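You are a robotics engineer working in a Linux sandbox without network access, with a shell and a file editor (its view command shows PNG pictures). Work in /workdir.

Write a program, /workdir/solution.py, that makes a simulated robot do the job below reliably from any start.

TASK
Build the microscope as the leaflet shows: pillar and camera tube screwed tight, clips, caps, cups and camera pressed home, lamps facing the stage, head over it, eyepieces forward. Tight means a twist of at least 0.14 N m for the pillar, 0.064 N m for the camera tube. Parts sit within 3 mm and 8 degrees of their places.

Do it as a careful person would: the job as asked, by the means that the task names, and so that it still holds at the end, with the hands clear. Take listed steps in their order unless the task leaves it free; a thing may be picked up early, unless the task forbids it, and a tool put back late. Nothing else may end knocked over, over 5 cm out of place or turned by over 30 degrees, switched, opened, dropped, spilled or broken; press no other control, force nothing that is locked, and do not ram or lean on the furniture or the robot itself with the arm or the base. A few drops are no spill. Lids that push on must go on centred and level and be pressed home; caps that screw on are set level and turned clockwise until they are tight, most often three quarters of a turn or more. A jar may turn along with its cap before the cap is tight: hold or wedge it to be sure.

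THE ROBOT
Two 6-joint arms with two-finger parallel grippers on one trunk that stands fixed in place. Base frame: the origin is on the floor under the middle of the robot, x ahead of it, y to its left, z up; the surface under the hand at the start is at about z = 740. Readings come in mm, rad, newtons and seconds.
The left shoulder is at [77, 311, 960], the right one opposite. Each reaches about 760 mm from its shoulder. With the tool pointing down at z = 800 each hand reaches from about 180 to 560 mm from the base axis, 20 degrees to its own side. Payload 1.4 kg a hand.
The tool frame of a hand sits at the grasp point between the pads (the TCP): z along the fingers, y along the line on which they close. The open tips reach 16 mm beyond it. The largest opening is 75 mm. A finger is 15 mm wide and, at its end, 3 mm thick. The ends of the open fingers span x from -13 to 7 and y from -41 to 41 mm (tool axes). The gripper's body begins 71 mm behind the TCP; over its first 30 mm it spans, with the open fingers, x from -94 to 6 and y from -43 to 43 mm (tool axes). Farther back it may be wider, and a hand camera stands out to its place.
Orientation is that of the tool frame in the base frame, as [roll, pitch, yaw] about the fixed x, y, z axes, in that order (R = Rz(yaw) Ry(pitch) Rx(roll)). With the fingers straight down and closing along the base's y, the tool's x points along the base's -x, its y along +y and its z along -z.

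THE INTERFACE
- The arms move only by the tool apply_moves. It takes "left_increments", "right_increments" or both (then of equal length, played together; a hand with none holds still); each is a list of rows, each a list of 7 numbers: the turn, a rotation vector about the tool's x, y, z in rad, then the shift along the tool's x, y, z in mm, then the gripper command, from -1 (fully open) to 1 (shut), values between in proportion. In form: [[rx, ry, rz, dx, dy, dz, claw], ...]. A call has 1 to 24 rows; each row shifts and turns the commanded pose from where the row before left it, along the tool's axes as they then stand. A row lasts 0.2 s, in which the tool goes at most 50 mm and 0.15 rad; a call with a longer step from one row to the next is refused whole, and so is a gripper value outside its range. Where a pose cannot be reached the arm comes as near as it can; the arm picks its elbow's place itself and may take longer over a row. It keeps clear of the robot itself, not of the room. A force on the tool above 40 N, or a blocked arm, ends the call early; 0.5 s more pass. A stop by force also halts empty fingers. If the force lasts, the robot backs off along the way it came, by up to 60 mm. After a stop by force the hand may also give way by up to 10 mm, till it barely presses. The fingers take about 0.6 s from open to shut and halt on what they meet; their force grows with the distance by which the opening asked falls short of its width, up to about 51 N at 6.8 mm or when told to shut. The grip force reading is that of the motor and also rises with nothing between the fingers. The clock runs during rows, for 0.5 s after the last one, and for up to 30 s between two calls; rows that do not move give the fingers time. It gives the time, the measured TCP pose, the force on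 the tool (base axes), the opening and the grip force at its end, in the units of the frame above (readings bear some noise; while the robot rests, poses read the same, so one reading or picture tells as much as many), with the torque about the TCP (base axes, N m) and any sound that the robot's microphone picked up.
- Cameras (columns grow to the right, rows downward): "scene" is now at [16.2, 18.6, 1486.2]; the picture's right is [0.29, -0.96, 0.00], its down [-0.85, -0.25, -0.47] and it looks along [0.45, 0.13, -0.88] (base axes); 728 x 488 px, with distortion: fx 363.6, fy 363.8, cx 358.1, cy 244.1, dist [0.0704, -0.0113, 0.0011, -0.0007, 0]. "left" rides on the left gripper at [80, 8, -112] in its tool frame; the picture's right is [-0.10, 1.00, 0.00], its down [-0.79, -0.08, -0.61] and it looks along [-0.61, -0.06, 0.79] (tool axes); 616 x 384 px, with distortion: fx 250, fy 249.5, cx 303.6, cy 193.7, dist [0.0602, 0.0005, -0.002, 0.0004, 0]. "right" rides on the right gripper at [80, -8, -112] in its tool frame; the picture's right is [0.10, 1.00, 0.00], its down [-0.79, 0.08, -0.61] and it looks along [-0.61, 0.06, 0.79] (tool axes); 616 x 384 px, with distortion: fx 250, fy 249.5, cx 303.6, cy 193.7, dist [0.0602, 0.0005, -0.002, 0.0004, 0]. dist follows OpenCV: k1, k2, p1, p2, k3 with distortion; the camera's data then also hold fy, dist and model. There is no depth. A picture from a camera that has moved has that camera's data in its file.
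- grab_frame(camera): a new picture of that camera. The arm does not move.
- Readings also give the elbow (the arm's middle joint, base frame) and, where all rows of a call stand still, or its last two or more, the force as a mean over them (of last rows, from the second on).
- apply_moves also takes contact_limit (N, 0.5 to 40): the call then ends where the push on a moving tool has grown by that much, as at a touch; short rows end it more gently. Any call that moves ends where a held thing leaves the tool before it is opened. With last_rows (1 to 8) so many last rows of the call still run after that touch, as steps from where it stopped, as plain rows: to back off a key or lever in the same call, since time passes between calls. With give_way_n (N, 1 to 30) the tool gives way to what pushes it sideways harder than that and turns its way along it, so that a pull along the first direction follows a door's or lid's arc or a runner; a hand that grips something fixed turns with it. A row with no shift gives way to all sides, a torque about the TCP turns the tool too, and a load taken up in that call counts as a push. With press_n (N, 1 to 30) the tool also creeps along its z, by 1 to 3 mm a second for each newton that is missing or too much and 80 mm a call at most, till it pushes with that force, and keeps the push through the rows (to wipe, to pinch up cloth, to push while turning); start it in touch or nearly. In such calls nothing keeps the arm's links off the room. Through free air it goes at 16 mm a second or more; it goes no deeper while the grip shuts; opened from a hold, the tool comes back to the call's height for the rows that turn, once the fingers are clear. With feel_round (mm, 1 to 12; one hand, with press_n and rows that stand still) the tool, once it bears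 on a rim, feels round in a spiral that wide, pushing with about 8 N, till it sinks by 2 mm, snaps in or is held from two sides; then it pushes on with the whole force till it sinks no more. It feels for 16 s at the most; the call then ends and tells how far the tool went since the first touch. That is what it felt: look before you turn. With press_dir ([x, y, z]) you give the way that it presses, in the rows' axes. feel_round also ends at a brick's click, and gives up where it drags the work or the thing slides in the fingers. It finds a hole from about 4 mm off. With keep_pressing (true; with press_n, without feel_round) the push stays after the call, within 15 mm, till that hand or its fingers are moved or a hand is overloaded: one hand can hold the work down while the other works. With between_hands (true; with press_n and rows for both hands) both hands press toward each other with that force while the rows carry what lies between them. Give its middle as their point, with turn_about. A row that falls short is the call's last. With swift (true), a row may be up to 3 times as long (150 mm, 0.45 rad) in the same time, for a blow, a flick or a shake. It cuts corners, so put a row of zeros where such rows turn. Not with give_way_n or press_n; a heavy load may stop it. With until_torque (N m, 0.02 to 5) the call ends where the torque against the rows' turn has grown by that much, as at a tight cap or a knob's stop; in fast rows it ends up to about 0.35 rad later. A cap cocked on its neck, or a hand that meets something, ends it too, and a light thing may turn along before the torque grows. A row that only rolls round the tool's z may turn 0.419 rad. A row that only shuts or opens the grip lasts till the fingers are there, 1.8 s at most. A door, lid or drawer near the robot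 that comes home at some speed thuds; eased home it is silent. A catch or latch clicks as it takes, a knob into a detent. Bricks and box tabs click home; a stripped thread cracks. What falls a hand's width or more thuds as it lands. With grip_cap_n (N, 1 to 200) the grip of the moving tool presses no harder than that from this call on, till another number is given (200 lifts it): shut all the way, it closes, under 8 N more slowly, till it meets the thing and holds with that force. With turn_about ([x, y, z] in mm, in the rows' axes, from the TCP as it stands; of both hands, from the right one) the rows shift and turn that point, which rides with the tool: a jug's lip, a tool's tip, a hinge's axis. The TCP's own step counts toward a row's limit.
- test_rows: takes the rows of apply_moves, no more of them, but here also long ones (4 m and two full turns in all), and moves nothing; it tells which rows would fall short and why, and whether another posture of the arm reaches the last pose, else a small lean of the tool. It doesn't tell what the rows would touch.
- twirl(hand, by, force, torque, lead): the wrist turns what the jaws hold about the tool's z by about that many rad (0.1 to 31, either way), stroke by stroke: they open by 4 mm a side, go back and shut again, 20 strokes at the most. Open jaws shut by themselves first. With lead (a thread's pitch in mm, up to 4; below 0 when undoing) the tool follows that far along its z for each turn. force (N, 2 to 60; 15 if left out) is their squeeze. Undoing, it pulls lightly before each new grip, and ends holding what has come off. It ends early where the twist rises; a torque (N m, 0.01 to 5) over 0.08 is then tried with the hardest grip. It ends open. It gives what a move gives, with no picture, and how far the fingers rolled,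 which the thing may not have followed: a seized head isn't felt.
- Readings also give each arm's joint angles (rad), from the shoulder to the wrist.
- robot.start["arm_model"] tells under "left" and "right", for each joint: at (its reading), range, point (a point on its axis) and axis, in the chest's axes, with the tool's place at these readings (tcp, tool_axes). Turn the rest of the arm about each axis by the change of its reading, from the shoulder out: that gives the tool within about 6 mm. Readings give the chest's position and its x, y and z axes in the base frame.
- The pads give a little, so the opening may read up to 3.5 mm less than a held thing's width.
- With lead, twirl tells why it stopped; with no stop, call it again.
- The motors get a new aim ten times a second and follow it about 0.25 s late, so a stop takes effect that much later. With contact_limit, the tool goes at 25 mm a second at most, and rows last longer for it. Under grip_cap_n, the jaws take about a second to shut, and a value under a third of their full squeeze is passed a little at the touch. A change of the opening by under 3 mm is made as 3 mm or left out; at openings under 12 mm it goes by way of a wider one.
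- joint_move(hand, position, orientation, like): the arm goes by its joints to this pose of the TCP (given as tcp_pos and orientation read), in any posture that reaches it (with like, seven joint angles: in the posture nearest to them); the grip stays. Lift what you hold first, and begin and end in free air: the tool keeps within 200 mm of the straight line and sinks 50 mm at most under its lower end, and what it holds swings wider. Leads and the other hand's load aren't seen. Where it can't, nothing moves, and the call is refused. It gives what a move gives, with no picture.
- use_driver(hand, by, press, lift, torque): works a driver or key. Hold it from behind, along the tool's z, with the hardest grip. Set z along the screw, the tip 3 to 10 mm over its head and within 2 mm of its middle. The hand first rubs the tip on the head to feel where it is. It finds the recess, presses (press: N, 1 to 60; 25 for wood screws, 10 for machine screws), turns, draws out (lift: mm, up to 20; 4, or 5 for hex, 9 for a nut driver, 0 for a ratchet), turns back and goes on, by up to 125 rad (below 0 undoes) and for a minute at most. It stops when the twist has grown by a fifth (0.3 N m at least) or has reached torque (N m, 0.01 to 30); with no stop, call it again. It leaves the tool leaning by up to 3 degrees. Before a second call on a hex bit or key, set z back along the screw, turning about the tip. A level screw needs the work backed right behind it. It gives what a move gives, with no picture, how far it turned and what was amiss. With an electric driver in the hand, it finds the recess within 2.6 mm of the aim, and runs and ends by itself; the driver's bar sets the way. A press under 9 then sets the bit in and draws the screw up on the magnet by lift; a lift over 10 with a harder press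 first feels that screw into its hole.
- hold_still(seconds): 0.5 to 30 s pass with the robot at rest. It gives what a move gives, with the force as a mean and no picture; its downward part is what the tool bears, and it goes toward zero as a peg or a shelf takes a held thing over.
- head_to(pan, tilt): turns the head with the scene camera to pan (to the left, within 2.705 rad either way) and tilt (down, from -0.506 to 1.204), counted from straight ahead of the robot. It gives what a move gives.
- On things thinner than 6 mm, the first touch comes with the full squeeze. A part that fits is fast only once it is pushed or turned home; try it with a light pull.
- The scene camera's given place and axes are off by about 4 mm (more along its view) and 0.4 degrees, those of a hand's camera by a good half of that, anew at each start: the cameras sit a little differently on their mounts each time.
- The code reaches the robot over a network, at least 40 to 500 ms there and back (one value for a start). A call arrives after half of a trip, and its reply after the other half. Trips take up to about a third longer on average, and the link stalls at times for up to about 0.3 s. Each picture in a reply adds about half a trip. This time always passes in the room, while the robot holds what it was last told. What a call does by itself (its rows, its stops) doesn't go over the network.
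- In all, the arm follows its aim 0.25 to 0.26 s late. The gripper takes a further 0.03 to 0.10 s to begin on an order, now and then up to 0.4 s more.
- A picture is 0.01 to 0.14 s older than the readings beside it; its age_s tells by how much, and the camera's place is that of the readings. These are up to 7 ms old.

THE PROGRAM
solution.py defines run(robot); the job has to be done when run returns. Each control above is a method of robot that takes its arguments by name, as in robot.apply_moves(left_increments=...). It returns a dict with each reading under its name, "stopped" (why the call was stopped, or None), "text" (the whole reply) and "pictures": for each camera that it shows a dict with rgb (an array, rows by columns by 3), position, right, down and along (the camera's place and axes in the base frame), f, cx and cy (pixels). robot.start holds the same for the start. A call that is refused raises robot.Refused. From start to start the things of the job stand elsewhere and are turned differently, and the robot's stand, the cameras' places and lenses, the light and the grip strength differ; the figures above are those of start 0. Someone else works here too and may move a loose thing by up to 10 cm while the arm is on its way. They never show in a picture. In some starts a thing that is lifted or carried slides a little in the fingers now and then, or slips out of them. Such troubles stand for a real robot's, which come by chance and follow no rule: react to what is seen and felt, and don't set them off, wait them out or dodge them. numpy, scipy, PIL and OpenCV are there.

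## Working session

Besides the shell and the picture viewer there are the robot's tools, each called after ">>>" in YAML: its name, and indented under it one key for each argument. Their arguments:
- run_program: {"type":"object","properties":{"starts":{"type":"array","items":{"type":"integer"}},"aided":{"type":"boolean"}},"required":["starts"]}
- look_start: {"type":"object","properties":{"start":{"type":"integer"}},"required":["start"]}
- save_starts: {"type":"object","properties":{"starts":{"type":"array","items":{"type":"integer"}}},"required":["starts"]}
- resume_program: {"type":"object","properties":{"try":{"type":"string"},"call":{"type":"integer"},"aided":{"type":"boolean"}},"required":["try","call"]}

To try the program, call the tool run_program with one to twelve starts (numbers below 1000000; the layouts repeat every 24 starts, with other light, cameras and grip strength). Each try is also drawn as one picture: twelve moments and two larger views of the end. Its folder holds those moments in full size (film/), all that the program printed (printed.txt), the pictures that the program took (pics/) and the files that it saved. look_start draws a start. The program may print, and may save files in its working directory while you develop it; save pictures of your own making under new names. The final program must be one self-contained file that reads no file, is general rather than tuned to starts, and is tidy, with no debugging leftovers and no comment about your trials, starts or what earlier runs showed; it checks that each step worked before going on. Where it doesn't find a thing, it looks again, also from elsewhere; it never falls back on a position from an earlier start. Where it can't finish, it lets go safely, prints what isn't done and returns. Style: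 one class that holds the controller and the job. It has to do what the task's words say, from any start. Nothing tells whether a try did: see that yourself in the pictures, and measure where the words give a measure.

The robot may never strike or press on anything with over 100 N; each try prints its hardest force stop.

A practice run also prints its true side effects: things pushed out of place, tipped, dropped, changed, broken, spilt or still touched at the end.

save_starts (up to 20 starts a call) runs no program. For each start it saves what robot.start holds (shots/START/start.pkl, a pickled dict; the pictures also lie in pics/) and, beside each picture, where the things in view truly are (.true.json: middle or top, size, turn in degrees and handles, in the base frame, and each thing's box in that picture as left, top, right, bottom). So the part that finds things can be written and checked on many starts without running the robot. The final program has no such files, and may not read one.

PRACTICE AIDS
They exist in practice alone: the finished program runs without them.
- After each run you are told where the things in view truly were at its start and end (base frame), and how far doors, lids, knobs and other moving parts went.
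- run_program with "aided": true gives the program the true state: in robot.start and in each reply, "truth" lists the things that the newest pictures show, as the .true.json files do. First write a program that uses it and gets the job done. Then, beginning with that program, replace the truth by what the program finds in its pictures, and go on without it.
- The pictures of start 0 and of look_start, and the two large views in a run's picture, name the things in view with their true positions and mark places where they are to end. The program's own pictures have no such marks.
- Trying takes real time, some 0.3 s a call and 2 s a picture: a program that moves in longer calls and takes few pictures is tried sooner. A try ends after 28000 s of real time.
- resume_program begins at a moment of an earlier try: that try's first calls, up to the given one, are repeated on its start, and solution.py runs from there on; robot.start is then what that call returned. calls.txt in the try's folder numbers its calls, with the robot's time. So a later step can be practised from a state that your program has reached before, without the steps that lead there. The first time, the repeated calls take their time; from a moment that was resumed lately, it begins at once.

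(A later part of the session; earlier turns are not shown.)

```bash
cd /workdir; cat src/h_space.py
```

```text
# ---------------------------------------------------------------- free room, and the ways through it

FAR = 30.0
OTHER = {"left": "right", "right": "left"}
PARK = np.array([0, -0.7, 1.6, 0.3, 0, 0])
SIGHT = np.linspace([18, 0, -15], [70, 0, -115], 9)
PADDED = RADII + np.concatenate([np.clip((10 - BALLS[:, 2]) * 0.04, 0, 6), np.full(len(RADII) - len(BALLS), 10)])


class Space:
    """What one arm may run into. Postures are true joint angles, and a gap is never counted as more than FAR.

    For plans, the other arm is taken to be parked."""

    def __init__(self, belief, hand, without=(), parked=False):
        self.hand, self.foot, self.mat, self.floor, self.failed = hand, belief.foot(hand), belief.mat, belief.floor, belief.failed
        self.bend = belief.bend(hand, belief.read[hand])
        self.solids = [(thing.shape, belief.pose(thing)) for thing in belief.things
                       if thing not in without and thing.holder != hand]
        self.solids += [(BENCH, frame([0, self.mat[0, 1], TABLE])), (TRUNK, np.eye(4))]
        other = OTHER[hand]
        self.other = apply(belief.foot(other), balls(other, PARK if parked else belief.posture(other), belief.width[other]))

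    def postures(self, tools):
        return backward(self.hand, inverse(self.foot) @ tools)

    def tools(self, postures):
        return self.foot @ forward(self.hand, postures)

    def slack(self, postures):
        return slack(postures - self.bend)

    def gap(self, points, radii, solids=None):
        """The least gap between the surroundings and each row of balls."""
        gaps = np.minimum(points[..., 2] - self.floor, (self.mat[1] + 8 - points[..., :2]).min(-1)) - radii
        shape, gaps, points = gaps.shape, gaps.ravel(), points.reshape(-1, 3)
        radii = np.broadcast_to(radii, shape).ravel()
        low, high = points.min(0) - radii.max() - FAR, points.max(0) + radii.max() + FAR
        for solid, pose in self.solids if solids is None else solids:
            middle, reach = apply(pose, solid.middle), np.abs(pose[:3, :3]) @ (solid.high - solid.middle)
            if (middle + reach > low).all() and (middle - reach < high).all():
                near = np.flatnonzero(points[:, 2] - radii < middle[2] + reach[2] + FAR)
                near = near[(np.abs(points[near] - middle) - reach).max(1) < radii[near] + FAR]
                gaps[near] = np.minimum(gaps[near], solid.distance((points[near] - pose[:3, 3]) @ pose[:3, :3]) - radii[near])
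        near = np.flatnonzero(SIDE[self.hand] * points[:, 1] - radii < (SIDE[self.hand] * self.other[:, 1] + RADII).max() + FAR)
        if len(near):
            big = RADII > 12
            apart = cdist(points[near], self.other[big]) - RADII[big] - 15
            gaps[near] = np.minimum(gaps[near], apart.min(1) - radii[near])
        return np.minimum(gaps.reshape(shape), FAR)

    def clearance(self, postures, width, load=None):
        """The gaps that the fingertips leave, and those of the rest of the arm with its load (a shape and its pose)."""
        gaps = self.gap(apply(self.foot, balls(self.hand, postures, width)), PADDED)
        tips = np.flatnonzero(BALLS[:, 2] > -10)
        rest = np.delete(gaps, tips, -1).min(-1)
        if load is not None:
            rest = np.minimum(rest, self.gap(spread(self.tools(postures) @ load[1], load[0].sparse), 2).min(-1))
        return gaps[..., tips].min(-1), rest

    def passable(self, start, end, width, load, margin, grace=0):
        """Whether the joints may go straight from one posture to another. Near the ends the margin shrinks to the gap
        that there is, which may then stay for a stretch of grace."""
        ends = self.tools(np.linspace(start, end, 6))
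        far = np.linalg.norm(np.diff(ends[:, :3, 3], axis=0), axis=1).sum() + 150 * np.abs(end - start)[3:].max()
        share = np.linspace(0, 1, int(far / 20) + 3)
        gaps = np.minimum(*self.clearance(start + share[:, None] * (end - start), width, load))
        needed = gaps[[0, -1], None] + 0.1 * np.maximum(far * np.array([share, 1 - share]) - grace, 0)
        return (gaps >= np.minimum(margin, needed.min(0) - 1)).all()

    def route(self, start, end, width, load=None):
        """Postures that lead from one posture to another, or None."""
        if self.passable(start, end, width, load, 20):
            return [end]
        random, ends = np.random.default_rng(1), self.tools(np.array([start, end]))
        steps = (unit(random.normal(0, 1, (2, 14, 3)) + Z - ends[:, None, :3, 2]) * random.uniform(30, 150, (2, 14, 1)))
        steps[:, :3], steps[:, 3:5] = np.outer([40, 80, 140], [-0.3, 0, 1]), -ends[:, None, :3, 2] * [[40], [90]]
        near = self.postures(frames(ends[:, None, :3, 3] + steps, ends[:, None, :3, :3])).reshape(-1, 6)
        share = random.uniform(0, 1, (300, 1))
        vias = start + share * (end - start)
        vias += random.uniform(0, 0.8, (300, 1)) * (PARK - vias) * [0.3, 1, 1, 1, 0.5, 0] + random.normal(0, 0.2, (300, 6))
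        vias = np.vstack([near[self.slack(near) > 0.05], vias[self.slack(vias) > 0.1]])
        nodes = np.vstack([start, end, vias[np.minimum(*self.clearance(vias, width, load)) > 12][:90]])
        lengths = cdist(nodes * [3, 3, 2, 1, 1, 0.5], nodes * [3, 3, 2, 1, 1, 0.5]) + 0.3
        for margin, grace in ((20, 0), (9, 0), (9, 35)):
            graph, checked = lengths.copy(), set()
            for _ in range(250):
                cost, before = dijkstra(graph, indices=1, return_predecessors=True)
                if not np.isfinite(cost[0]):
                    break
                path = [0]
                while path[-1] != 1:
                    path.append(before[path[-1]])
                for a, b in zip(path, path[1:]):
                    if (a, b) not in checked and not self.passable(nodes[a], nodes[b], width, load, margin, grace):
                        graph[a, b] = graph[b, a] = np.inf
                        break
                    checked.add((a, b))
                else:
                    return list(nodes[path[1:]])
        return None

    def access(self, grips, tools, out, spare, exact=True, graze=0.3, wary=1):
        """What it costs to take or leave a part at each row of tool poses, one for each of its grips, when the part
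        leaves along out, the fingers open by spare and the margins round the gripper may be cut into by graze.
        Narrow gaps count wary times."""
        costs, open_ = np.full(tools.shape[:2], np.inf), tools[..., 2, 2] < 0.2
        tools, which = tools[open_], np.nonzero(open_)[1]
        widths = np.broadcast_to(np.minimum(grips.widths + spare, 75), open_.shape)[open_]
        stages = np.stack([tools, tools @ frame(-35 * Z), frames(tools[:, :3, 3] + out, tools[:, :3, :3])], 1)
        postures = self.postures(stages)
        room = self.slack(postures).min(1)
        cost = np.where(room > 0.045 - 0.02 * graze, grips.costs[which] + 0.12 / np.maximum(room, 0.01), np.inf)
        cost += 3 * np.maximum(1.15 - postures[:, 0, 2], 0)
        for failed in self.failed:
            cost += 3 * np.maximum(1 - np.linalg.norm((tools - failed) * [1, 1, 1, 0.02], axis=(1, 2)), 0)
        good = np.flatnonzero(np.isfinite(cost))
        if len(good):
            low = (spread(tools[good], BALLS[:, :3])[..., 2] - PADDED[:len(BALLS)]).min(1)
            cost[good[low < TABLE - graze]] = np.inf
        for stage in range(3 if exact else 0):
            good = np.flatnonzero(np.isfinite(cost))
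            if len(good):
                tips, rest = self.clearance(postures[good, stage], widths[good])
                squeeze = 1.5 * wary / (np.maximum(rest, -0.8) + 1.5) + 1 / (np.maximum(tips, -0.5) + 1.5)
                cost[good] += np.where((tips > -graze) & (rest > 0.5 - 2 * graze), squeeze * (1 if stage == 0 else 0.4), np.inf)
        good = np.flatnonzero(np.isfinite(cost) & exact)
        if len(good):
            caught = self.clearance(postures[good, 0], grips.widths[which[good]])[1]
            cost[good] += np.where(caught > 0.5 - 2 * graze, 0.3 * np.maximum(2 - caught, 0), np.inf)
            cost[good] += np.clip(-self.gap(spread(tools[good], SIGHT), 8, self.solids[:-2]).min(1) / 6, 0, 1.5)
        costs[open_] = cost
        return costs


class Stop:
    """A pose that a part may be taken from or left at, with its twins and what each grip of each hand costs there.

    With skews, the fingers may come at the part turned by so much about the vertical; it swings in as they shut."""

    def __init__(self, kind, poses, out, cost=0.0, seated=False, skews=(0,), wary=1):
        self.grips, self.out, self.cost, self.seated, self.wary, self.exact = Grips.of(kind), out, cost, seated, wary, False
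        self.poses, self.skews = np.repeat(poses, len(skews), 0), np.tile(skews, len(poses))
        self.spares = np.minimum(self.grips.spares, 7 if seated else 14) + 30 * np.abs(self.skews)[:, None]

    def tools(self, twins=slice(None)):
        tools, turns = self.poses[twins, None] @ self.grips.tools, spin(2, self.skews[twins])[..., None, :, :]
        points = spread(self.poses[twins], self.grips.points)
        return frames(points - (turns @ points[..., None])[..., 0], turns) @ tools if self.skews.any() else tools

    def rate(self, spaces, exact, graze=0.3):
        costs = np.hstack([space.access(self.grips, self.tools(), self.out, self.spares, exact, graze, self.wary) for space in spaces])
        costs += 8 * np.abs(self.skews)[:, None] + np.where(np.tile(self.grips.weak, len(spaces)) & self.seated, np.inf, 0)
        self.exact, self.twin, self.costs = exact, costs.argmin(0), costs.min(0) + (0 if exact else 0.9)


class Leg:
    """One hand takes a part at one stop and leaves it at the next. The tool's pose as it comes (take), once the part
    has lined up (grip) and the pinched point count from the part, whose pose is this one at first and goal at last."""

    def __init__(self, hand, grip, pose, start, twin, end, end_twin):
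        grips, own = start.grips, inverse(pose) @ start.poses[twin]
        self.hand, self.start, self.end, self.width, self.spare = hand, start, end, grips.widths[grip], start.spares[twin, grip]
        self.take, self.grip = inverse(pose) @ start.tools([twin])[0, grip], own @ grips.tools[grip]
        self.point, self.goal, self.weak = apply(own, grips.points[grip]), end.poses[end_twin] @ inverse(own), grips.weak[grip]


def free_spots(belief, part, clear):
    """Places on the mat with the most room round them, spread over what the arms reach and away from points to keep clear."""
    low, high = belief.mat
    grid = np.mgrid[max(low[0] + 45, 240):600:20, low[1] + 60:high[1] - 60:20].reshape(2, -1).T
    room = np.full(len(grid), 140.0)
    for thing in belief.things:
        if thing is not part:
            room = np.minimum(room, cdist(grid, apply(belief.pose(thing), thing.shape.cloud[::3])[:, :2]).min(1))
    for point in clear:
        room[np.linalg.norm(grid - point[:2], axis=1) < 150] = 0
    if part.holder is None:
        room[np.linalg.norm(grid - apply(part.pose, part.shape.middle)[:2], axis=1) < 35] = 0
    room -= np.hypot(*(part.shape.high - part.shape.middle)[:2]) if part.kind not in ("lamp", "clip") else part.shape.radius
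    room = np.minimum(room, np.minimum(high[1] - grid[:, 1], 200) - 70)
    spots = []
    for wish in ((380, 0), (300, 0), (460, 0), (380, 130), (380, -130), (400, 300), (400, -300), (300, 200), (300, -200)):
        merit = np.where(room > 10, np.minimum(room, 70) - 0.3 * np.linalg.norm(grid - wish, axis=1), -np.inf)
        for spot in spots:
            merit[np.linalg.norm(grid - spot, axis=1) < 45] = -np.inf
        if np.isfinite(merit.max()):
            spots.append(grid[merit.argmax()])
    return spots


def table_stops(belief, part, clear=()):
    """The ways to lay a part on free places of the mat: as is usual for it, or as it lies now.
    A head that lies on its side or its top may also be laid on its front or its back."""
    ups, now = RESTS[part.kind], resting(part.kind, belief.pose(part)[2, :3])[2, :3]
    if part.kind == "head" and now[2] < 0.35:
        ups = ups + [Y, -Y]
    if all(abs(now[2] - up[2]) > 0.3 if part.kind in ROUND else angle(now, resting(part.kind, up)[2, :3]) > 0.5 for up in ups):
        ups = ups + [now]
    return [Stop(part.kind, twins(part.kind, resting(part.kind, up, spot, yaw)), 25 * Z, 1.5, wary=3)
            for spot in free_spots(belief, part, clear) for up in ups
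            for yaw in np.arange(1 if part.kind in ROUND and up is Z else 12) * 4 * STEP]


def last_resorts(belief, part):
    """Ways to leave a held part just over the mat that suit the grip as it is; the lower it then lies the better,
    and the head had best not come to stand on its top."""
    stops, spots = [], free_spots(belief, part, ())
    for tilt in np.arange(-8, 5) * STEP:
        tool = frame(axes=spin(1, math.pi + tilt))
        pose = tool @ part.pose
        pose = shifted(pose, -apply(pose, part.shape.centre) * [1, 1, 0])
        low = min(apply(pose, part.shape.cloud)[:, 2].min(), (apply(tool, BALLS[:, :3])[:, 2] - PADDED[:len(BALLS)]).min())
        poses = [frames([*spot, TABLE - low], spin(2, np.arange(12) * 4 * STEP)) @ pose for spot in spots]
        cost = 0.5 * (apply(pose, part.shape.centre)[2] - low) + 25 * max(-pose[2, 2], 0) * (part.kind == "head")
        stops += [Stop(part.kind, there, 25 * Z, cost) for there in poses]
    return stops


def seat_stops(belief, part, seat):
    """The seat as a stop; a part that swivels there may also be put in turned, at a cost."""
    pose = belief.pose(seat.parent) @ seat.pose @ frame(seat.drop * Z)
    out = pose[:3, 2] * (seat.entry + 12)
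    if seat.kind not in SWIVELS:
        return [Stop(seat.kind, about_z(pose, np.arange(24) * 2 * STEP) if seat.kind in ROUND else twins(seat.kind, pose), out, 0, True)]
    stops, space = [], Space(belief, "left", [part, seat.parent], True)
    for yaw in np.arange(-11, 13) * 2 * STEP:
        sweep = about_z(pose, np.linspace(0, yaw, int(abs(yaw) / STEP) + 1))
        above = SHAPES[seat.kind].sparse[SHAPES[seat.kind].sparse[:, 2] > 1]
        gaps = space.gap(spread(sweep, above), 0).min(1)
        if gaps.min() >= min(gaps[0] - 0.3, 3):
            stops.append(Stop(seat.kind, sweep[-1:], out, 1.5 + abs(yaw) if yaw else 0, True))
    return stops


def plan(belief, part, goals, hands=tuple(SIDE)):
    """The cheapest way of a part to one of these stops, over the table where need be. Gives its cost and its legs."""
    kind, count = part.kind, len(Grips.of(part.kind).tools)
    spaces, pose = [Space(belief, hand, [part], True) for hand in hands], belief.pose(part)
    stops, best = [None] + goals, (np.inf, [])
    for stop in stops[1:]:
        stop.rate(spaces, False)
    for by_table, skewed in ((False, False), (True, False), (True, True)):
        if skewed or not by_table:
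            skews = np.arange(-4, 5) * 10 * DEG if skewed and not (kind in ROUND and abs(pose[2, 2]) > 0.7) else (0,)
            stops[0] = Stop(kind, twins(kind, pose), Z * (45 if kind == "head" else 25), skews=skews)
            stops[0].rate([Space(belief, hand, (), True) for hand in hands] if skewed else spaces, True, 1.2)
        else:
            for stop in table_stops(belief, part):
                stop.rate(spaces, False)
                stops.append(stop)
        while True:
            costs, fees = np.array([stop.costs for stop in stops]), np.array([stop.cost for stop in stops])
            final = np.array([stop in goals for stop in stops])
            total, trails = np.where(np.arange(len(stops)) == 0, 0, np.inf), [[] for _ in stops]
            for _ in range(4 if by_table else 1):
                holding = np.where(final, np.inf, total)[:, None] + costs
                reached = holding.min(0) + costs + fees[:, None]
                trails = [trails[holding[:, grip].argmin()] + [(holding[:, grip].argmin(), grip, i)]
                          if reached[i, grip] < total[i] else trails[i] for i, grip in enumerate(reached.argmin(1))]
                total = np.minimum(total, reached.min(1))
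            end = np.where(final, total, np.inf).argmin()
            unsure = [stops[i] for _, _, i in trails[end] if not stops[i].exact]
            if not unsure:
                break
            unsure[-1].rate(spaces, True)
        if final[end] and total[end] < best[0]:
            best = total[end], [Leg(hands[grip // count], grip % count, stops[a].poses[0] if a else pose, stops[a], stops[a].twin[grip],
                                    stops[b], stops[b].twin[grip]) for a, grip, b in trails[end]]
        if best[0] < (12 if by_table else 6):
            break
    return best


def neighbours(belief, part):
    """The loose parts within a gripper's width of a part, nearest first; those within a finger's; those in its way up."""
    gaps, upon, pose = {}, [], belief.pose(part)
    for thing in belief.of(*HANDLES):
        if thing is not part and thing.holder is None and not thing.lost:
            cloud = apply(thing.pose, thing.shape.cloud)
            gaps[thing] = part.shape.distance(apply(inverse(pose), cloud)).min()
            if gaps[thing] < 20 and any(part.shape.distance(apply(inverse(pose), cloud - h * Z)).min() < min(gaps[thing], 0) - 1
                                        for h in range(2, 22, 2)):
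                upon.append(thing)
    return *(sorted((thing for thing in gaps if gaps[thing] < most), key=gaps.get) for most in (100, 18)), upon


def best_drag(belief, part, leg):
    """The tool poses along which a leg's grip best slides a heavy part over the mat to where it can be taken firmly; or None."""
    pose, grips, space = belief.pose(part), Grips.of(part.kind), Space(belief, leg.hand, [part], True)
    start, inward = pose @ leg.take @ inverse(leg.grip), unit((shoulder(leg.hand) - pose[:3, 3]) * [1, 1, 0])
    drags = np.mgrid[-75:76:15, 0:161:20, -45:46:15].reshape(3, -1).T * [DEG, 1, DEG]

    def slid(chosen, shares):
        way, far, yaw = chosen.T[..., None]
        return frames(start[:3, 3] + (far * shares)[..., None] * (spin(2, way) @ inward), spin(2, yaw * shares) @ start[:3, :3])

    poses = slid(drags, np.linspace(0, 1, 7))
    postures = space.postures(np.concatenate([poses @ leg.grip, poses[:, -1:] @ leg.grip @ frame(-35 * Z)], 1))
    kept = np.union1d(0, np.flatnonzero(space.slack(postures).min(1) > 0.02))
    drags, poses, arm = drags[kept], poses[kept], np.minimum(*space.clearance(postures[kept], leg.width + leg.spare))
    space.floor -= FAR
    room = space.gap(spread(poses, part.shape.sparse), 0).min(2)
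    free = np.flatnonzero((arm.min(1) > min(arm[0, 0] - 1, 8)) & (room.min(1) > min(room[0, 0] - 1, 10)))
    costs = space.access(grips, np.vstack([pose[None], poses[free, -1]])[:, None] @ grips.tools, 45 * Z, 14, False)
    costs = np.minimum((costs + 4 * (grips.widths < 50)).min(1), 30)
    gains = costs[0] - costs[1:] - np.abs(drags[free]) @ [0, 0.005, 1] - 0.05 * (FAR - room[free, -1])
    return slid(drags[free[gains.argmax()]], np.linspace(0, 1, 19)) @ leg.grip if gains.max(initial=0) > 1.5 else None


def best_goal(belief, part, stops):
    """The cost, the stop and the pose at which a held part is best left, with the grip as it truly is."""
    space, tool = Space(belief, part.holder), inverse(part.pose)
    grip = SimpleNamespace(costs=np.zeros(1), widths=np.array([belief.width[part.holder] + 1]))
    best = (np.inf, None, None)
    for stop in stops:
        poses = stop.poses
        if part.kind in ROUND and len(poses) == 2:
            poses = about_z(poses[0], np.arange(48) * STEP)
            poses = poses[np.abs((poses @ tool)[:, 2, 1]) < 0.3]
        if len(poses):
            costs = space.access(grip, (poses @ tool)[:, None], stop.out, 7, graze=1.8)[:, 0] + stop.cost
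            if costs.min() < best[0]:
                best = costs.min(), stop, poses[costs.argmin()]
    return best


def swung(belief, part, turns):
    """The move in the room of a seated part that turns by one angle about its own axis and by another with its bearer."""
    move = np.eye(4)
    for thing, turn in zip((part, part.holder), turns):
        move = turned(move, turn * belief.pose(thing)[:3, 2], belief.pose(thing)[:3, 3])
    return move


def best_stroke(belief, part, turns):
    """The grip that best turns a seated part and its bearer by these angles, or by as much of them as one stroke can.

    Gives a leg and the share of the angles that the stroke does; or None."""
    pose, grips, count = belief.pose(part), Grips.of(part.kind), max(math.ceil(np.abs(turns * [1, 2]).max() / STEP - 1e-6), 1)
    if part.kind in ROUND:
        starts = about_z(pose, np.arange(48) * math.copysign(STEP, turns[0]))
        cases, rows = [(starts, [part])], (np.arange(48)[:, None] + np.arange(count + 1)) % 48
    else:
        starts, rows, riders = pose[None], np.arange(count + 1)[None], [part]
        for _ in range(2):
            riders += [thing for thing in belief.things if thing.holder in riders]
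        own, whole = (np.array([swung(belief, part, share * turns * way) @ pose for share in np.linspace(0, 1, count + 1)])
                      for way in ([1, 0], [1, 1]))
        cases = [(starts, [part]), (own, riders)] + [(whole, riders + [part.holder])] * bool(turns[1])
    stop, lean, wary = Stop(part.kind, starts, np.zeros(3)), 1 + grips.tools[:, 2, 2], {"head": 6, "lamp": 2}.get(part.kind, 1)
    for spare in (14, 8):
        stop.spares[:], best = np.minimum(grips.spares, spare), (np.inf,)
        for hand in SIDE:
            costs = functools.reduce(np.maximum, (Space(belief, hand, without, True).access(
                grips, poses[:, None] @ grips.tools, np.zeros(3), stop.spares[0], wary=wary) for poses, without in cases))
            costs = np.maximum.accumulate(costs[rows], 1)[:, 1:] + 2 * lean + 2.5 * count / np.arange(1, count + 1)[:, None]
            best = min(best, (costs.min(), hand, *np.unravel_index(costs.argmin(), costs.shape)))
        if len(best) > 1:
            _, hand, twin, length, grip = best
            return Leg(hand, grip, pose, stop, twin, stop, twin), (length + 1) / count
    return None


def best_stamp(belief, part, hands=tuple(SIDE)):
    """The hand and the tool's pose, in a seated part's frame, that bring both fingertips to bear on its top; or None."""
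    height, width = TOPS[part.kind]
    tilts = np.repeat(np.arange(-8, 6) * STEP, 24)
    axes = spin(2, np.tile(np.arange(24) * 2 * STEP, 14)) @ spin(1, math.pi + tilts)
    corners = np.column_stack([np.clip(2.2 - 80 * tilts, -7, 7.5), 0 * tilts, 16.2 + 0 * tilts])
    tools = frames(height * Z - (axes @ corners[..., None])[..., 0], axes)
    stamps = SimpleNamespace(widths=np.full(len(tools), width), costs=2 * tilts ** 2)
    pose = belief.pose(part)
    spots = frames([(0, 0, 0), *(45 * way + 4 * Z for way in (X, Y, -X, -Y) if part.kind == "plate")], np.eye(3))
    costs = np.array([Space(belief, hand, [part], True).access(stamps, pose @ spots[:, None] @ tools, 12 * pose[:3, 2], 0).max(0)
                      for hand in hands])
    which, best = np.unravel_index(costs.argmin(), costs.shape)
    return (hands[which], tools[best]) if np.isfinite(costs.min()) else None
```

```bash
cd /workdir; sed -n 260,546p src/m_job.py
```

```text
            else:
                misses = np.vstack([misses, np.linspace(landed, spot, 1 + int(np.linalg.norm(landed - spot) / (1.5 * seat.catch)))])
                if self.push(part, seat, [1, 2, 3, 3]) < seat.entry - 0.55 * seat.free and self.is_in(part, seat, eyes):
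                    return yaw
                self.push(part, seat, [1, 0])
            self.dip(hand, self.tip(part), axis, self.offset(part, seat)[2] - seat.entry - 3)
            self.unsettle(seat.parent, 1.0)
        raise Trouble(f"the {part.kind} does not go in")

    def is_in(self, part, seat, eyes):
        """Sees whether a held part that has sunk has gone into its seat rather than beside it."""
        firm = seat.fit == "press" and seat.on != "base"
        if firm:
            self.push(part, seat, [5, 7, 7, 4])
        self.unsettle(seat.parent, 1.0)
        if self.snapped:
            return True
        self.watch(part, seat, eyes, slides=False)
        if part.kind == "clip" and self.vacant(part, seat):
            return False
        *aside, height = self.offset(part, seat)
        centred = math.hypot(*aside) < 1.2 + (seat.free + seat.catch) / 2 or (seat.on == "base" and height < 0.25 * seat.entry)
        return centred and -3 < height < seat.entry - (0.4 + 0.1 * firm) * seat.free

    def lower(self, part, seat, yaw):
        """Slides a held part down to its seat, pushing harder while it sticks. Gives how far it still is from home."""
        height, force = self.offset(part, seat)[2], 2.0
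        while height > (1.2 if force < 6 else 2.5) and force < 15:
            heights = np.linspace(height, max(height - 30, -0.5), 3 + int(min(height, 30) / 5))
            path = [self.tool_for(part, seat, h * Z, yaw) for h in heights]
            self.bear(part.holder, path, self.tip(part), -force * self.home(seat)[:3, 2])
            height, before = self.offset(part, seat)[2], height
            force += 3 if height > (before + heights[-1]) / 2 else 0
            self.note("lowered", force, self.offset(part, seat), np.array(self.reply[part.holder + "_wrist_force"]))
        self.push(part, seat, [force, force + 1, force + 1])
        return self.push(part, seat, [force / 2, 0])

    def press(self, seat, push):
        """Has a hand push harder and harder till a part is heard to snap into its seat, in short spells so that the soft
        arm does not count as blocked. Push takes a list of forces, and gives how far from home the part then seems to be."""
        for force in (6, 9, 12, 15, 18, 21, 24):
            pulse = np.minimum(force, [8, 4 + force / 2, force, force, force, 4 + force / 2, 8])
            try:
                if self.snapped or push(pulse) < -4:
                    break
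            except Trouble:
                if "blocked" not in str(self.reply["stopped"]):
                    break
        with contextlib.suppress(Trouble):
            push([4, 2, 0])
        seat.fast = self.snapped

    def touch(self, part, seat):
        """Brings a hand's fingertips to just over a seated part's top. Gives the hand, its pose on the top, and that point."""
        belief, found = self.belief, best_stamp(self.belief, part)
        if found is None:
            raise Trouble(f"no hand can press the {part.kind} home")
        (hand, touch), (height, width), axis = found, TOPS[part.kind], self.home(seat)[:3, 2]
        self.note("stamp", hand, angle(touch[:3, 2], -Z) / DEG)
        self.park(OTHER[hand])
        self.prepare(hand, width)
        self.tried = belief.pose(part) @ touch
        self.go(hand, belief.pose(part) @ frame(12 * Z) @ touch)
        self.review(hand, part, wide=False)
        top, tool = apply(belief.pose(part), height * Z), belief.pose(part) @ touch
        self.settle(hand, shifted(tool, 2.5 * axis), top + 2.5 * axis, axis, 0.9 + bool(seat.drop))
        return hand, tool, top

    def nudge(self, part, seat):
        """Strokes a disc toward its recess from four sides: the plate by its edge, the sunken filter by its face."""
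        belief, (hand, tool, top), home = self.belief, self.touch(part, seat), self.home(seat)
        inside, (x, y, _) = apply(inverse(tool), top), self.offset(part, seat)
        tips = apply(tool, np.vstack([CORNERS + 3 * Y, CORNERS - 3 * Y])) - top
        tool = shifted(tool, apply(home, min(TOPS[part.kind][0], seat.entry) * Z) - top)
        self.slide(hand, shifted(belief.pose(hand), 7 * Z))
        for way in spin(2, (round(2 * math.atan2(y, x) / math.pi) + np.arange(4)) * math.pi / 2) @ X @ home[:3, :3].T:
            edge = part.shape.high[0] - (tips[tips[:, 2] < 4] @ way).min()
            start, end = (edge + 11, edge - 1.5) if part.kind == "plate" else (3, -3)
            self.slide(hand, shifted(tool, start * way + 10 * Z), 15)
            path = [shifted(tool, far * way) for far in (start, start, start, *np.linspace(start, end, 5), end, end)]
            path = [shifted(path[0], 7 * Z), shifted(path[0], 3 * Z), *path]
            forces = -np.outer([0, 0, 0, 0, 0, 1, 2, 2, 2, 2, 2, 2], way) - np.outer([0, 0, 1, 2, 2, 2, 2, 2, 2, 2, 2, 2], Z)
            self.bear(hand, path, apply(belief.pose(hand), inside), forces)
            self.note("nudged", (difference(belief.pose(hand), path[-1])[:3] @ way, difference(belief.pose(hand), path[-1])[2]))
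            self.slide(hand, shifted(path[-1], 3 * way + 10 * Z), 15)
        self.withdraw(hand, 25 * Z, 25 * unit(Z - belief.pose(hand)[:3, 2]))
        return hand

    def bed(self, part, seat):
        """Gets a disc to lie flat, since it may have come to lie on the rim of its recess."""
        for leeway in (1, 1.3, 1.6):
            hand = self.nudge(part, seat)
            self.seat_down(part, seat, 0)
            self.confirm(part, seat, hand)
            if part.kind == "plate" and self.vantage(hand, self.belief.pose(part)[:3, 3], 140, (18, 32)) is not None:
                self.look(hand, part)
            self.note("bedded", self.offset(part, seat), angle(part.pose[:3, 2], Z) / DEG, self.spy_on(part))
            seat.fast = np.linalg.norm(self.offset(part, seat)) < 1.2 * leeway and angle(part.pose[:3, 2], Z) < 1.7 * DEG * leeway
            if seat.fast:
                return self.seat_down(part, seat, 0)
        raise Trouble(f"the {part.kind} does not lie flat in its recess")

    def lean_on(self, seat, hand, tool, point):
        """Presses a seated part home with a hand that is to bear on this point of it at this pose."""
        axis = self.home(seat)[:3, 2]

        def push(forces):
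            self.bear(hand, [tool] * len(forces), point, -np.outer(forces, axis))
            self.note("leaned", max(forces), difference(self.belief.pose(hand), tool), np.array(self.reply[hand + "_wrist_force"]))
            return difference(self.belief.pose(hand), tool)[:3] @ axis + 3

        push([1, 2, 3])
        self.press(seat, push)

    def stamp(self, part, seat):
        """Presses a part that sits loosely on its seat home with the fingertips."""
        self.snapped = False
        axis, (hand, tool, top) = self.home(seat)[:3, 2], self.touch(part, seat)
        self.lean_on(seat, hand, tool, top)
        self.withdraw(hand, 30 * axis, 30 * unit(axis - self.belief.pose(hand)[:3, 2]))
        self.seat_down(part, seat, 0 if seat.fast else self.offset(part, seat)[2])
        self.confirm(part, seat, hand)
        if not seat.fast:
            raise Trouble(f"the {part.kind} has not snapped in")

    def seat_down(self, part, seat, height):
        """From now on a part rides with its seat's bearer, this far from home; all that bears it may have swivelled."""
        pose = seat.pose @ frame(height * Z, spin(2, self.yaw(part, seat, 1) * (part.kind not in ROUND)))
        part.holder, part.seat, seat.part = seat.parent, seat, part
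        rise = 0.4 if seat.fast else 0.7 if height == 0 else 1.5
        aside, lean = (1.2, 2) if seat.drop and not seat.fast else (0.4, seat.lean)
        self.belief.pin(part, pose, doubt((aside, aside, rise), (lean, lean, 3 * (part.kind not in ROUND))))
        self.unsettle(seat.parent, 1.5)

    def unsettle(self, part, degrees, yaw=0.0):
        """Allows that a seated part has turned about its axis by about this angle, and those that bear it a little."""
        if part.kind in SWIVELS:
            part.pose, span = about_z(part.pose, yaw), self.belief.span(part)
            self.belief.covariance[span, span] += doubt(0.15, (0.3 * part.seat.lean, 0.3 * part.seat.lean, degrees))
        if part.seat:
            self.unsettle(part.seat.parent, min(degrees, 2))

    def unseat(self, part, seat):
        self.belief.hand_over(part, None)
        seat.part, seat.fast, part.seat, part.turns = None, False, None, 0.0

    def vacant(self, clip, seat):
        """Whether the last picture shows a clip's socket empty."""
        return darkness(self.belief, self.view.name, self.view.picture, clip, self.home(seat)) > 2

    def confirm(self, part, seat, hand):
        """Sees how a part sits in its seat, from up to three places, and tells whether it is plainly seen there.
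        If it has slid off or fallen, it counts as loose again."""
        sights, slender = [], part.kind in ("clip", "lamp")
        while True:
            self.look(hand, seat.parent, but=part)
            plain = self.sight_clip(part, seat) if part.kind == "clip" else self.sight_part(part, seat, bool(sights))
            if plain or len(sights) == 2:
                return plain
            sights.append(self.vantage(hand, apply(self.belief.pose(part), part.shape.middle), 160, (25 + 15 * slender, 70), sights))
            if sights[-1] is None:
                return False

    def sight_clip(self, clip, seat):
        """Tells whether the last picture plainly shows how a clip sits in its socket."""
        if self.vacant(clip, seat):
            self.unseat(clip, seat)
            self.lose(clip)
            raise Trouble("the clip is not in its socket")
        clip.sure = self.bearing(clip)
        if clip.sure:
            self.fit(clip)
        if self.offset(clip, seat)[2] < -1.5:
            self.seat_down(clip, seat, 0)
        self.note("confirm clip", self.offset(clip, seat), "yaw", self.yaw(clip, seat) / DEG)
        return clip.sure

    def sight_part(self, part, seat, again):
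        """Tells whether the last picture plainly shows how a part sits in its seat."""
        axes, perched, swivels = both(self.home(seat)), seat.entry < 12 and not seat.fast, part.kind in SWIVELS
        aside, lean = (1, 3) if perched else (0.4, seat.lean)
        guesses = [(axes @ doubt((aside, aside, 4), (lean, lean, 10 * swivels)) @ axes.T, 0.12)] + [(doubt((5, 5, 8), 15), 0.2)] * perched
        part.sure = part.kind != "lamp" or self.bearing(part)
        share = self.fit(part)
        if share is not None and share < 0.55:
            turned_off = swivels and part.kind != "lamp" and self.retrace(part)
            if turned_off or (not seat.fast and (part.sure or again) and self.refit(part, guesses)):
                share = self.fit(part)
        *aside, height = self.offset(part, seat)
        tilt = angle(part.pose[:3, 2], seat.pose[:3, 2])
        self.note("confirm", part.kind, share, self.offset(part, seat), "tilt", tilt / DEG, "yaw", self.yaw(part, seat) / DEG)
        gone = (share or 0) < 0.4 and perched and lacks(self.belief, self.view.name, self.view.picture, part)
        if gone or (perched and (math.hypot(*aside) > 3.5 or tilt > 10 * DEG)):
            self.unseat(part, seat)
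            if gone:
                self.lose(part)
            raise Trouble(f"the {part.kind} does not sit in its place")
        if height < -1.5:
            self.seat_down(part, seat, 0)
        return part.sure and (share or 0) > 0.4

    def bring(self, part, seat):
        """Takes a loose part to its seat, by way of the table where the grip has to change, and puts it in."""
        belief = self.belief
        for count in range(8):
            cost, legs = plan(belief, part, seat_stops(belief, part, seat))
            self.note("plan", part.kind, cost, [(leg.hand, np.degrees(angle((leg.goal @ leg.grip)[:3, 2], -Z))) for leg in legs])
            near, close, upon = neighbours(belief, part)
            hemmed = near if not legs else close if len(belief.failed) > 1 or not np.allclose(legs[0].take, legs[0].grip) else []
            if self.make_room(part, upon) or self.present(part, seat, min(cost - 3, 12)) or self.make_room(part, hemmed):
                continue
            if not legs:
                self.lose(part)
                part.clues = []
                raise Trouble(f"no hand reaches the {part.kind} and its seat")
            leg = legs[0]
            if count < 3 and self.drag(part, leg):
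                continue
            self.pick_up(part, leg)
            _, stop, goal = best_goal(belief, part, seat_stops(belief, part, seat) if leg.end.seated else [leg.end])
            if stop is None:
                belief.failed.append(leg.goal @ leg.grip)
                self.put_aside(part)
            elif stop.seated:
                break
            else:
                self.set_down(part, goal)
        else:
            raise Trouble(f"the {part.kind} cannot be taken the right way")
        yaw, self.snapped = rotvec(inverse(self.home(seat)) @ goal)[2], False
        try:
            yaw = self.enter(part, seat, yaw)
        except Trouble:
            if not self.snapped:
                raise
        self.finish(part, seat, yaw)

    def finish(self, part, seat, yaw):
        """Takes a held part that has entered its seat as far in as it goes, and leaves it there. A clip stays loose for now."""
        hand, height, pressed = part.holder, 1.5 * (seat.fit == "press"), seat.fit == "press" and part.kind != "clip"
        with contextlib.suppress(Trouble):
            self.park(OTHER[hand])
            if pressed:
                self.press(seat, lambda forces: self.push(part, seat, forces))
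            elif seat.fit:
                height = height or SCREWS[part.kind].turns * SCREWS[part.kind].lead
                self.push(part, seat, [4, 4, 2, 0])
            elif not seat.drop:
                height = self.lower(part, seat, yaw)
        if pressed and not self.snapped:
            if not self.is_in(part, seat, [hand]):
                raise Trouble(f"the {part.kind} has slid off its seat")
            self.push(part, seat, [2, 0])
        self.seat_down(part, seat, 0 if seat.fast or (seat.fit is None and height < 2.5) else height)
        self.let_go(hand, 7)
        seat.fast, part.sure = seat.fit == "press" and self.snapped, False
        self.confirm(part, seat, hand)

    # ------------------------------------------------------------ turning parts in their seats

    def take_to_turn(self, part, turns, squeeze=None):
        """Grips a seated part for turning it and its bearer by these angles. Gives the leg and the share of them that it can do."""
        found = best_stroke(self.belief, part, np.array(turns))
        if found is None:
            raise Trouble(f"no hand can turn the {part.kind}")
        leg, share = found
        self.note("stroke", part.kind, leg.hand, np.degrees(turns), share, angle((self.belief.pose(part) @ leg.take)[:3, 2], -Z) / DEG, leg.point)
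        self.grasp(part, leg, squeeze)
        return found

    @staticmethod
    def arc(tool, pivot, yaw):
        shares = np.linspace(0, 1, math.ceil(abs(yaw) / 0.125) + 2)
        return [turned(tool, share * yaw * pivot[:3, 2], pivot[:3, 3]) for share in shares]

    def dragged(self, hand, bearer, stroke):
        """Sees by how much a part that swivels has turned along with a stroke."""
        pose = bearer.pose
        self.unsettle(bearer, 3)
        self.shoot(hand)
        self.retrace(bearer, np.linspace(0, stroke, int(abs(stroke) / (9 * DEG)) + 2)[1:])
        self.look(hand, bearer)
        self.note("dragged", rotvec(inverse(pose) @ bearer.pose)[2] / DEG)
        return abs(rotvec(inverse(pose) @ bearer.pose)[2])

    def screw(self, part, seat):
        """Turns a part clockwise, stroke by stroke, till the pads slip on it or its bearer turns along with it,
```

```bash
cd /workdir; cat src/k_control.py
```

```text
# ---------------------------------------------------------------- the controller and the job

STIFFNESS = np.array([80, 78, 80, 20, 10, 10.0])
SAG = 1 / np.array([80, 78, 80, 10, 10, 10])
FRICTION = np.array([4.3, 4.3, 4.3, 5.5, 6, 6.5]) * 1e-3
SQUEEZE = {"filter": 12, "plate": 15, "cap": 35, "cup": 28, "eyepiece": 30, "sleeve": 25, "tube": 30}
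SCREWS = {"pillar": SimpleNamespace(squeeze=35, press=2, twist=0.21, strokes=1, turns=4, lead=1.5, last=200 * DEG),
          "tube": SimpleNamespace(squeeze=16, press=6, twist=0.15, strokes=2, turns=3, lead=1.0, last=50 * DEG)}
ASKEW = {"clip": 5 * DEG, "lamp": 3.5 * DEG, "arm": 0.9 * DEG, "head": 2.5 * DEG}


def likeliest(misses, catch):
    """Where best to aim for a seat's mouth, counted from where it is seen, when a part has met its rim at these spots."""
    spots = np.mgrid[-4:4.1:0.25, -4:4.1:0.25].reshape(2, -1).T * catch
    likely = (1 + ((spots / catch) ** 2).sum(1) / 6) ** -3
    for miss in misses:
        likely *= 1 - 0.85 * np.exp(-(np.linalg.norm(spots - miss, axis=1) / catch) ** 4)
    return spots[(np.exp(-cdist(spots, spots, "sqeuclidean") / (1 + catch ** 2)) @ likely).argmax()]


class Trouble(Exception):
    """A step has not worked."""


class Builder:
    """Builds the microscope."""

    def __init__(self, robot):
        self.robot, self.belief = robot, Belief()
        self.aim = {hand: tool_pose(robot.start, hand) for hand in SIDE}
        self.claw = {hand: -1.0 for hand in SIDE}
        self.drift = {hand: 20 for hand in SIDE}
        self.steps, self.seat, self.snapped, self.missing = leaflet_steps(), None, False, []
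        self.random, self.setbacks = np.random.default_rng(0), (Trouble, robot.Refused, np.linalg.LinAlgError)
        self.take(robot.start)

    # ------------------------------------------------------------ moving the arms

    def take(self, reply):
        self.reply = reply
        for sound in re.findall("snap|click|pop", "".join(re.findall("^heard.*", reply["text"], re.MULTILINE))):
            self.snapped = sound != "pop"
        for hand in SIDE:
            self.belief.take_reading(hand, joint_angles(reply, hand), reply[hand + "_width"])

    def play(self, hand, aims, **options):
        """Commands one posture after another, counted as the joints read."""
        rows, last, aims = [], self.aim[hand], np.clip(aims, JOINT_LOW + 0.01, JOINT_HIGH - 0.01)
        sag = self.heavy(hand) and max(np.linalg.norm(jacobian(hand, aim)[3:] @ self.lead(hand, aim)) for aim in aims)
        if sag > 0.14 and self.heave(hand, forward(hand, aims)):
            return
        for aim in forward(hand, aims):
            step = difference(aim, last)
            count = int(max(np.linalg.norm(step[:3]) / 48, np.linalg.norm(step[3:]) / 0.14)) + 1
            rows += [nudged(last, step * (i + 1) / count) for i in range(count)]
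            last = aim
        for first in range(0, len(rows), 24):
            poses = [self.aim[hand]] + rows[first:first + 24]
            steps = [inverse(a) @ b for a, b in zip(poses, poses[1:])]
            increments = [[*rotvec(step).tolist(), *step[:3, 3].tolist(), self.claw[hand]] for step in steps]
            self.drift[hand] += 1
            self.arrive(hand, poses[-1], self.robot.apply_moves(**{hand + "_increments": increments}, **options))

    def arrive(self, hand, aim, reply):
        """Takes the reply to a move to this commanded pose, and sees that it has not been cut short."""
        self.take(reply)
        self.aim[hand] = aim
        if reply["stopped"] or "commanded pose" in reply["text"] or "out of reach" in reply["text"]:
            self.aim[hand], self.belief.push[hand] = tool_pose(reply, hand), np.zeros(6)
            self.drift[hand] += 20
            if "left the tool" in reply["text"]:
                self.gripped = np.inf
            raise Trouble(f"the {hand} arm stopped: {reply['stopped'] or 'out of reach'}")

    def command(self, hand, aim):
        """Commands a pose near the last one outright, by the joints. Tells whether the robot has taken it."""
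        try:
            reply = self.robot.joint_move(hand=hand, position=aim[:3, 3].tolist(), like=list(self.reply[hand + "_joint angles"]),
                                          orientation=Rotation.from_matrix(aim[:3, :3]).as_euler("xyz").tolist())
        except self.robot.Refused:
            return False
        self.drift[hand] = 0
        self.arrive(hand, aim, reply)
        return True

    def heave(self, hand, aims):
        """Runs through commanded poses by short joint moves, for a load that makes the arm sag too far for rows.
        Tells whether the robot has taken the first of them."""
        first = True
        for i, aim in enumerate(aims, 1):
            step = difference(aim, self.aim[hand])
            if i == len(aims) or max(np.linalg.norm(step[:3]), 250 * np.linalg.norm(step[3:])) > 25:
                if not self.command(hand, aim) and first:
                    return False
                first = False
        return True

    def lead(self, hand, read):
        """By how much the command has to lead an arm's joints for its load."""
        return (burden(hand, read) - burden(hand, read, *self.belief.load(hand))) * SAG

    def friction(self, hand, read):
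        """By how much friction holds an arm's joints back from their command."""
        return FRICTION + 0.08 * np.abs(self.belief.torques(hand, read)) / STIFFNESS

    def follow(self, hand, path, speed=36):
        """Eases the joints through these readings, with the command ahead by what friction will hold back."""
        start, friction = self.belief.read[hand], self.friction(hand, path[-1])
        path = np.vstack([start, path])
        path = np.vstack([start] + [np.linspace(a, b, 2 + int(np.abs(b - a).max() / 0.1))[1:] for a, b in zip(path, path[1:])])
        tools = forward(hand, path)
        steps = np.array([difference(b, a) for a, b in zip(tools, tools[1:])])
        far = np.maximum(np.linalg.norm(steps[:, :3], axis=1), 330 * np.linalg.norm(steps[:, 3:], axis=1)) + 1e-6
        rows = far.sum() / speed
        count = math.ceil(min(rows + 5, 4 + 6 * rows))
        tick = np.arange(count) + 1.0
        pace = np.minimum(1, np.minimum(tick / 3, ((count + 1 - tick) / 5) ** 1.6))
        marks, along = np.cumsum(pace) / pace.sum() * far.sum(), np.append(0, np.cumsum(far))
        wanted = np.column_stack([np.interp(marks, along, joint) for joint in path.T])
        lead, end_lead = self.lead(hand, start), self.lead(hand, path[-1])
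        lag = backward(hand, self.aim[hand]) - start - lead - self.belief.push[hand] / STIFFNESS
        way, aims = np.clip(lag / friction, -1, 1), []
        for i, (before, row) in enumerate(zip(np.vstack([start, wanted]), wanted)):
            coming = wanted[min(i + 2, count - 1)] - before
            way = np.where(np.abs(coming) > 0.0015, np.clip(way + np.sign(coming), -1, 1), way)
            aims.append(row + lead + (end_lead - lead) * marks[i] / marks[-1] + friction * way)
        self.belief.push[hand] = np.zeros(6)
        self.play(hand, np.array(aims))

    def reading(self, hand, tool):
        """What an arm's joints read when its tool truly has this pose."""
        joints = backward(hand, inverse(self.belief.foot(hand)) @ tool)
        return joints - self.belief.bend(hand, joints - self.belief.bend(hand, joints))

    def load(self, hand):
        part = self.belief.held(hand)
        return part and (part.shape, part.pose)

    def heavy(self, hand):
        return self.belief.load(hand)[:1] > (0.3,)

    def room(self, hand, width=None):
        """The least gap that an arm leaves as it stands, with its fingers as they are or at this opening."""
        belief = self.belief
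        return min(Space(belief, hand).clearance(belief.posture(hand), belief.width[hand] if width is None else width, self.load(hand)))

    def route(self, hand, posture):
        belief = self.belief
        return Space(belief, hand).route(belief.posture(hand), posture, belief.width[hand], self.load(hand))

    def anchor(self, hand):
        """Commands the present pose outright now and then, since a long chain of increments drifts."""
        if self.drift[hand] > 12 and self.room(hand) > 8:
            self.command(hand, self.aim[hand])

    def travel(self, hand, posture):
        """Goes to a posture by a way that is free."""
        route = self.route(hand, posture)
        if route is None and self.room(hand) < 20:
            self.back_off(hand, 50)
            route = self.route(hand, posture)
        if route is None:
            raise Trouble(f"the {hand} arm finds no free way")
        self.anchor(hand)
        speed = 18 if self.heavy(hand) else 28 if self.load(hand) else 36
        self.follow(hand, [joints - self.belief.bend(hand, joints) for joints in route], speed)
        self.anchor(hand)

    def go(self, hand, tool):
        self.travel(hand, Space(self.belief, hand).postures(tool))

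    def slide(self, hand, tool, speed=8):
        """Takes the tool to a pose along a straight line."""
        start = self.belief.pose(hand)
        step = difference(tool, start)
        shares = np.linspace(0, 1, 2 + int(np.linalg.norm(step[:3]) / 15))[1:]
        path = np.array([self.reading(hand, nudged(start, share * step)) for share in shares])
        if slack(path).min() < -0.02:
            raise Trouble(f"the {hand} arm cannot reach")
        self.follow(hand, path, speed)

    def withdraw(self, hand, *steps):
        """Shifts the tool by the first of these steps, or of their halves, that leaves most room, as far as the arm reaches."""
        belief, space = self.belief, Space(self.belief, hand)
        tools = np.array([[shifted(belief.pose(hand), share * scale * step) for share in (0.25, 0.5, 1)]
                          for scale in (1, 0.5) for step in steps])
        reads = np.clip(space.postures(tools) - space.bend, JOINT_LOW + 0.02, JOINT_HIGH - 0.02)
        room = np.minimum(*space.clearance(reads + space.bend, belief.width[hand], self.load(hand)))
        astray = np.linalg.norm((space.tools(reads + space.bend) - tools)[..., :3, 3], axis=-1).max(1)
        merit = np.minimum(room.min(1), 0) + 0.05 * np.minimum(room[:, -1], 10) - 0.4 * np.arange(len(tools)) - 0.5 * astray
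        self.follow(hand, reads[merit.argmax()], 12)

    def back_off(self, hand, far):
        back = -self.belief.pose(hand)[:3, 2]
        self.withdraw(hand, far * back, far * unit(Z + back), far * Z)

    def relax(self, hand):
        """Takes back all of an arm's push."""
        read = self.belief.read[hand]
        self.belief.push[hand] = np.zeros(6)
        self.play(hand, np.linspace(backward(hand, self.aim[hand]), read + self.lead(hand, read), 4)[1:])

    def settle(self, hand, tool, point=None, loose=None, tolerance=0.8):
        """Brings a point that rides with the tool to where it is at this pose, less exactly along the loose direction.

        The last millimetres are left to the wrist, and to the joints that friction lets go on the way they went."""
        point, weigh = tool[:3, 3] if point is None else point, np.eye(6) * [1, 1, 1, 55, 55, 55]
        if loose is not None:
            weigh[:3, :3] -= 0.8 * np.outer(loose, loose)
        for _ in range(9 if loose is None else 14):
            read, friction = self.belief.read[hand], self.friction(hand, self.belief.read[hand])
            steps = both(self.belief.foot(hand)) @ lever(point - tool[:3, 3]) @ jacobian(hand, self.belief.posture(hand))
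            moves, miss = weigh @ steps, weigh @ lever(point - tool[:3, 3]) @ difference(tool, self.belief.pose(hand))
            if np.linalg.norm(miss[:3]) < tolerance and np.linalg.norm(miss[3:]) < 1.1 * tolerance:
                break
            aim = backward(hand, self.aim[hand])
            lag = aim - read - self.lead(hand, read)
            if np.linalg.norm(steps[:3] @ (lag - np.clip(lag, -1.3 * friction, 1.3 * friction))) > 12 + 5 * self.heavy(hand):
                self.note("STRAINED", (lag * 1e3).round().tolist())
                self.relax(hand)
                break
            miss *= min(1, 9 / np.linalg.norm(miss[:3]))
            way = np.clip(lag / friction, -1, 1)
            jump = np.linalg.norm(moves, axis=0) * friction * 0.2
            choices = []
            for free in (np.array([*arm, 1, 1, 1], bool) for arm in np.ndindex(2, 2, 2)):
                turn = np.zeros(6)
                turn[free] = np.linalg.lstsq(moves[:, free], miss, rcond=None)[0]
                risk = (jump * free * np.where(turn * way > 0, 0.7, 1.5))
                choices.append((np.sum((moves @ turn - miss) ** 2) + risk @ risk, turn))
            turn = min(choices, key=lambda choice: choice[0])[1]
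            turn *= np.abs(turn) * np.linalg.norm(moves, axis=0) > 0.25
            back = friction * (np.sign(turn) * np.maximum(0.6 - way * np.sign(turn), 0) - 0.8 * way * (turn == 0))
            self.play(hand, aim + np.outer([0.6, 1, 1, 1], back) + np.outer([0.1, 0.45, 0.75, 0.9], turn))
        return lever(point - tool[:3, 3]) @ difference(tool, self.belief.pose(hand))

    def fall(self, hand, point):
        """The step of a point that rides with the tool when the shoulder alone lowers it by a radian."""
        return self.belief.foot(hand)[:3, :3] @ jacobian(hand, self.belief.posture(hand), apply(inverse(self.belief.foot(hand)), point))[:3, 1]

    def dip(self, hand, point, axis, depth):
        """Moves a point that rides with the tool against an axis by the shoulder alone, which makes for a sure path.

        Friction holds the other joints. If the point meets something, it bears on it with a few newtons."""
        read, aim = self.belief.read[hand], backward(hand, self.aim[hand])
        inside, rest, way = apply(inverse(self.belief.pose(hand)), point), read + self.lead(hand, read), np.sign(depth)
        end = rest[1] + way * self.friction(hand, read)[1] - depth / (self.fall(hand, point) @ axis)
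        aims = np.tile((aim + rest) / 2, (4, 1))
        for extra in (0, 0.005, 0.010, 0.016):
            aims[:, 1] = np.linspace(backward(hand, self.aim[hand])[1], end + way * extra, 5)[1:]
            self.play(hand, aims)
            if way * ((point - apply(self.belief.pose(hand), inside)) @ axis - depth) > -0.6:
                break

    def bear(self, hand, path, point, forces, **options):
        """Runs through tool poses while a point that rides with the tool pushes with these forces, one for each."""
        belief = self.belief
        inside, aims, last, way = apply(inverse(belief.pose(hand)), point), [], belief.read[hand], np.zeros(6)
        belief.push[hand] = np.zeros(6)
        for tool, force in zip(path, np.broadcast_to(forces, (len(path), 3))):
            read = self.reading(hand, tool)
            if slack(read) < -0.12:
                raise Trouble(f"the {hand} arm cannot reach")
            push = jacobian(hand, read, apply(forward(hand, read), inside))[:3].T @ force * 1e-3
            way = np.where(np.abs(read - last) > 0.002, np.sign(read - last), way) * bool(aims)
            way[1] = way[1] or 0.8 * np.clip(push[1] / 0.5, -1, 1)
            give = 1 / STIFFNESS + belief.errors[belief.span(hand, FLEX)]
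            aims.append(read + self.lead(hand, read) + push * give + way * self.friction(hand, read))
            last = read
        belief.push[hand] = push
        self.play(hand, np.array(aims), **options)

    def twist(self, hand, pose):
        """The torque in N m that a tool gives about the z axis of a pose."""
        arm = (self.belief.pose(hand)[:3, 3] - pose[:3, 3]) * 1e-3
        return -(self.reply[hand + "_wrist_torque"] + cross(arm, self.reply[hand + "_wrist_force"])) @ pose[:3, 2]

    def open(self, hand, width):
        self.claw[hand] = 1 - 2 * min(width, 75) / 75
        if abs(self.belief.width[hand] - min(width, 75)) > 1.5:
            self.play(hand, np.tile(backward(hand, self.aim[hand]), (3, 1)))

    def prepare(self, hand, width):
        """Brings empty fingers to this opening, once they have room for that."""
        for _ in range(3 * (abs(width - self.belief.width[hand]) > 3)):
            if min(self.room(hand, opening) for opening in np.linspace(width, self.belief.width[hand], 6)) < 3:
                self.back_off(hand, 35)
        self.open(hand, width)

    def shut(self, hand, force):
        self.claw[hand] = 1.0
        self.play(hand, np.tile(backward(hand, self.aim[hand]), (3, 1)), grip_cap_n=force)
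        return self.belief.width[hand]

    def park(self, hand):
        if np.abs(self.belief.read[hand] - PARK).max() > 0.2:
            self.travel(hand, PARK)
```

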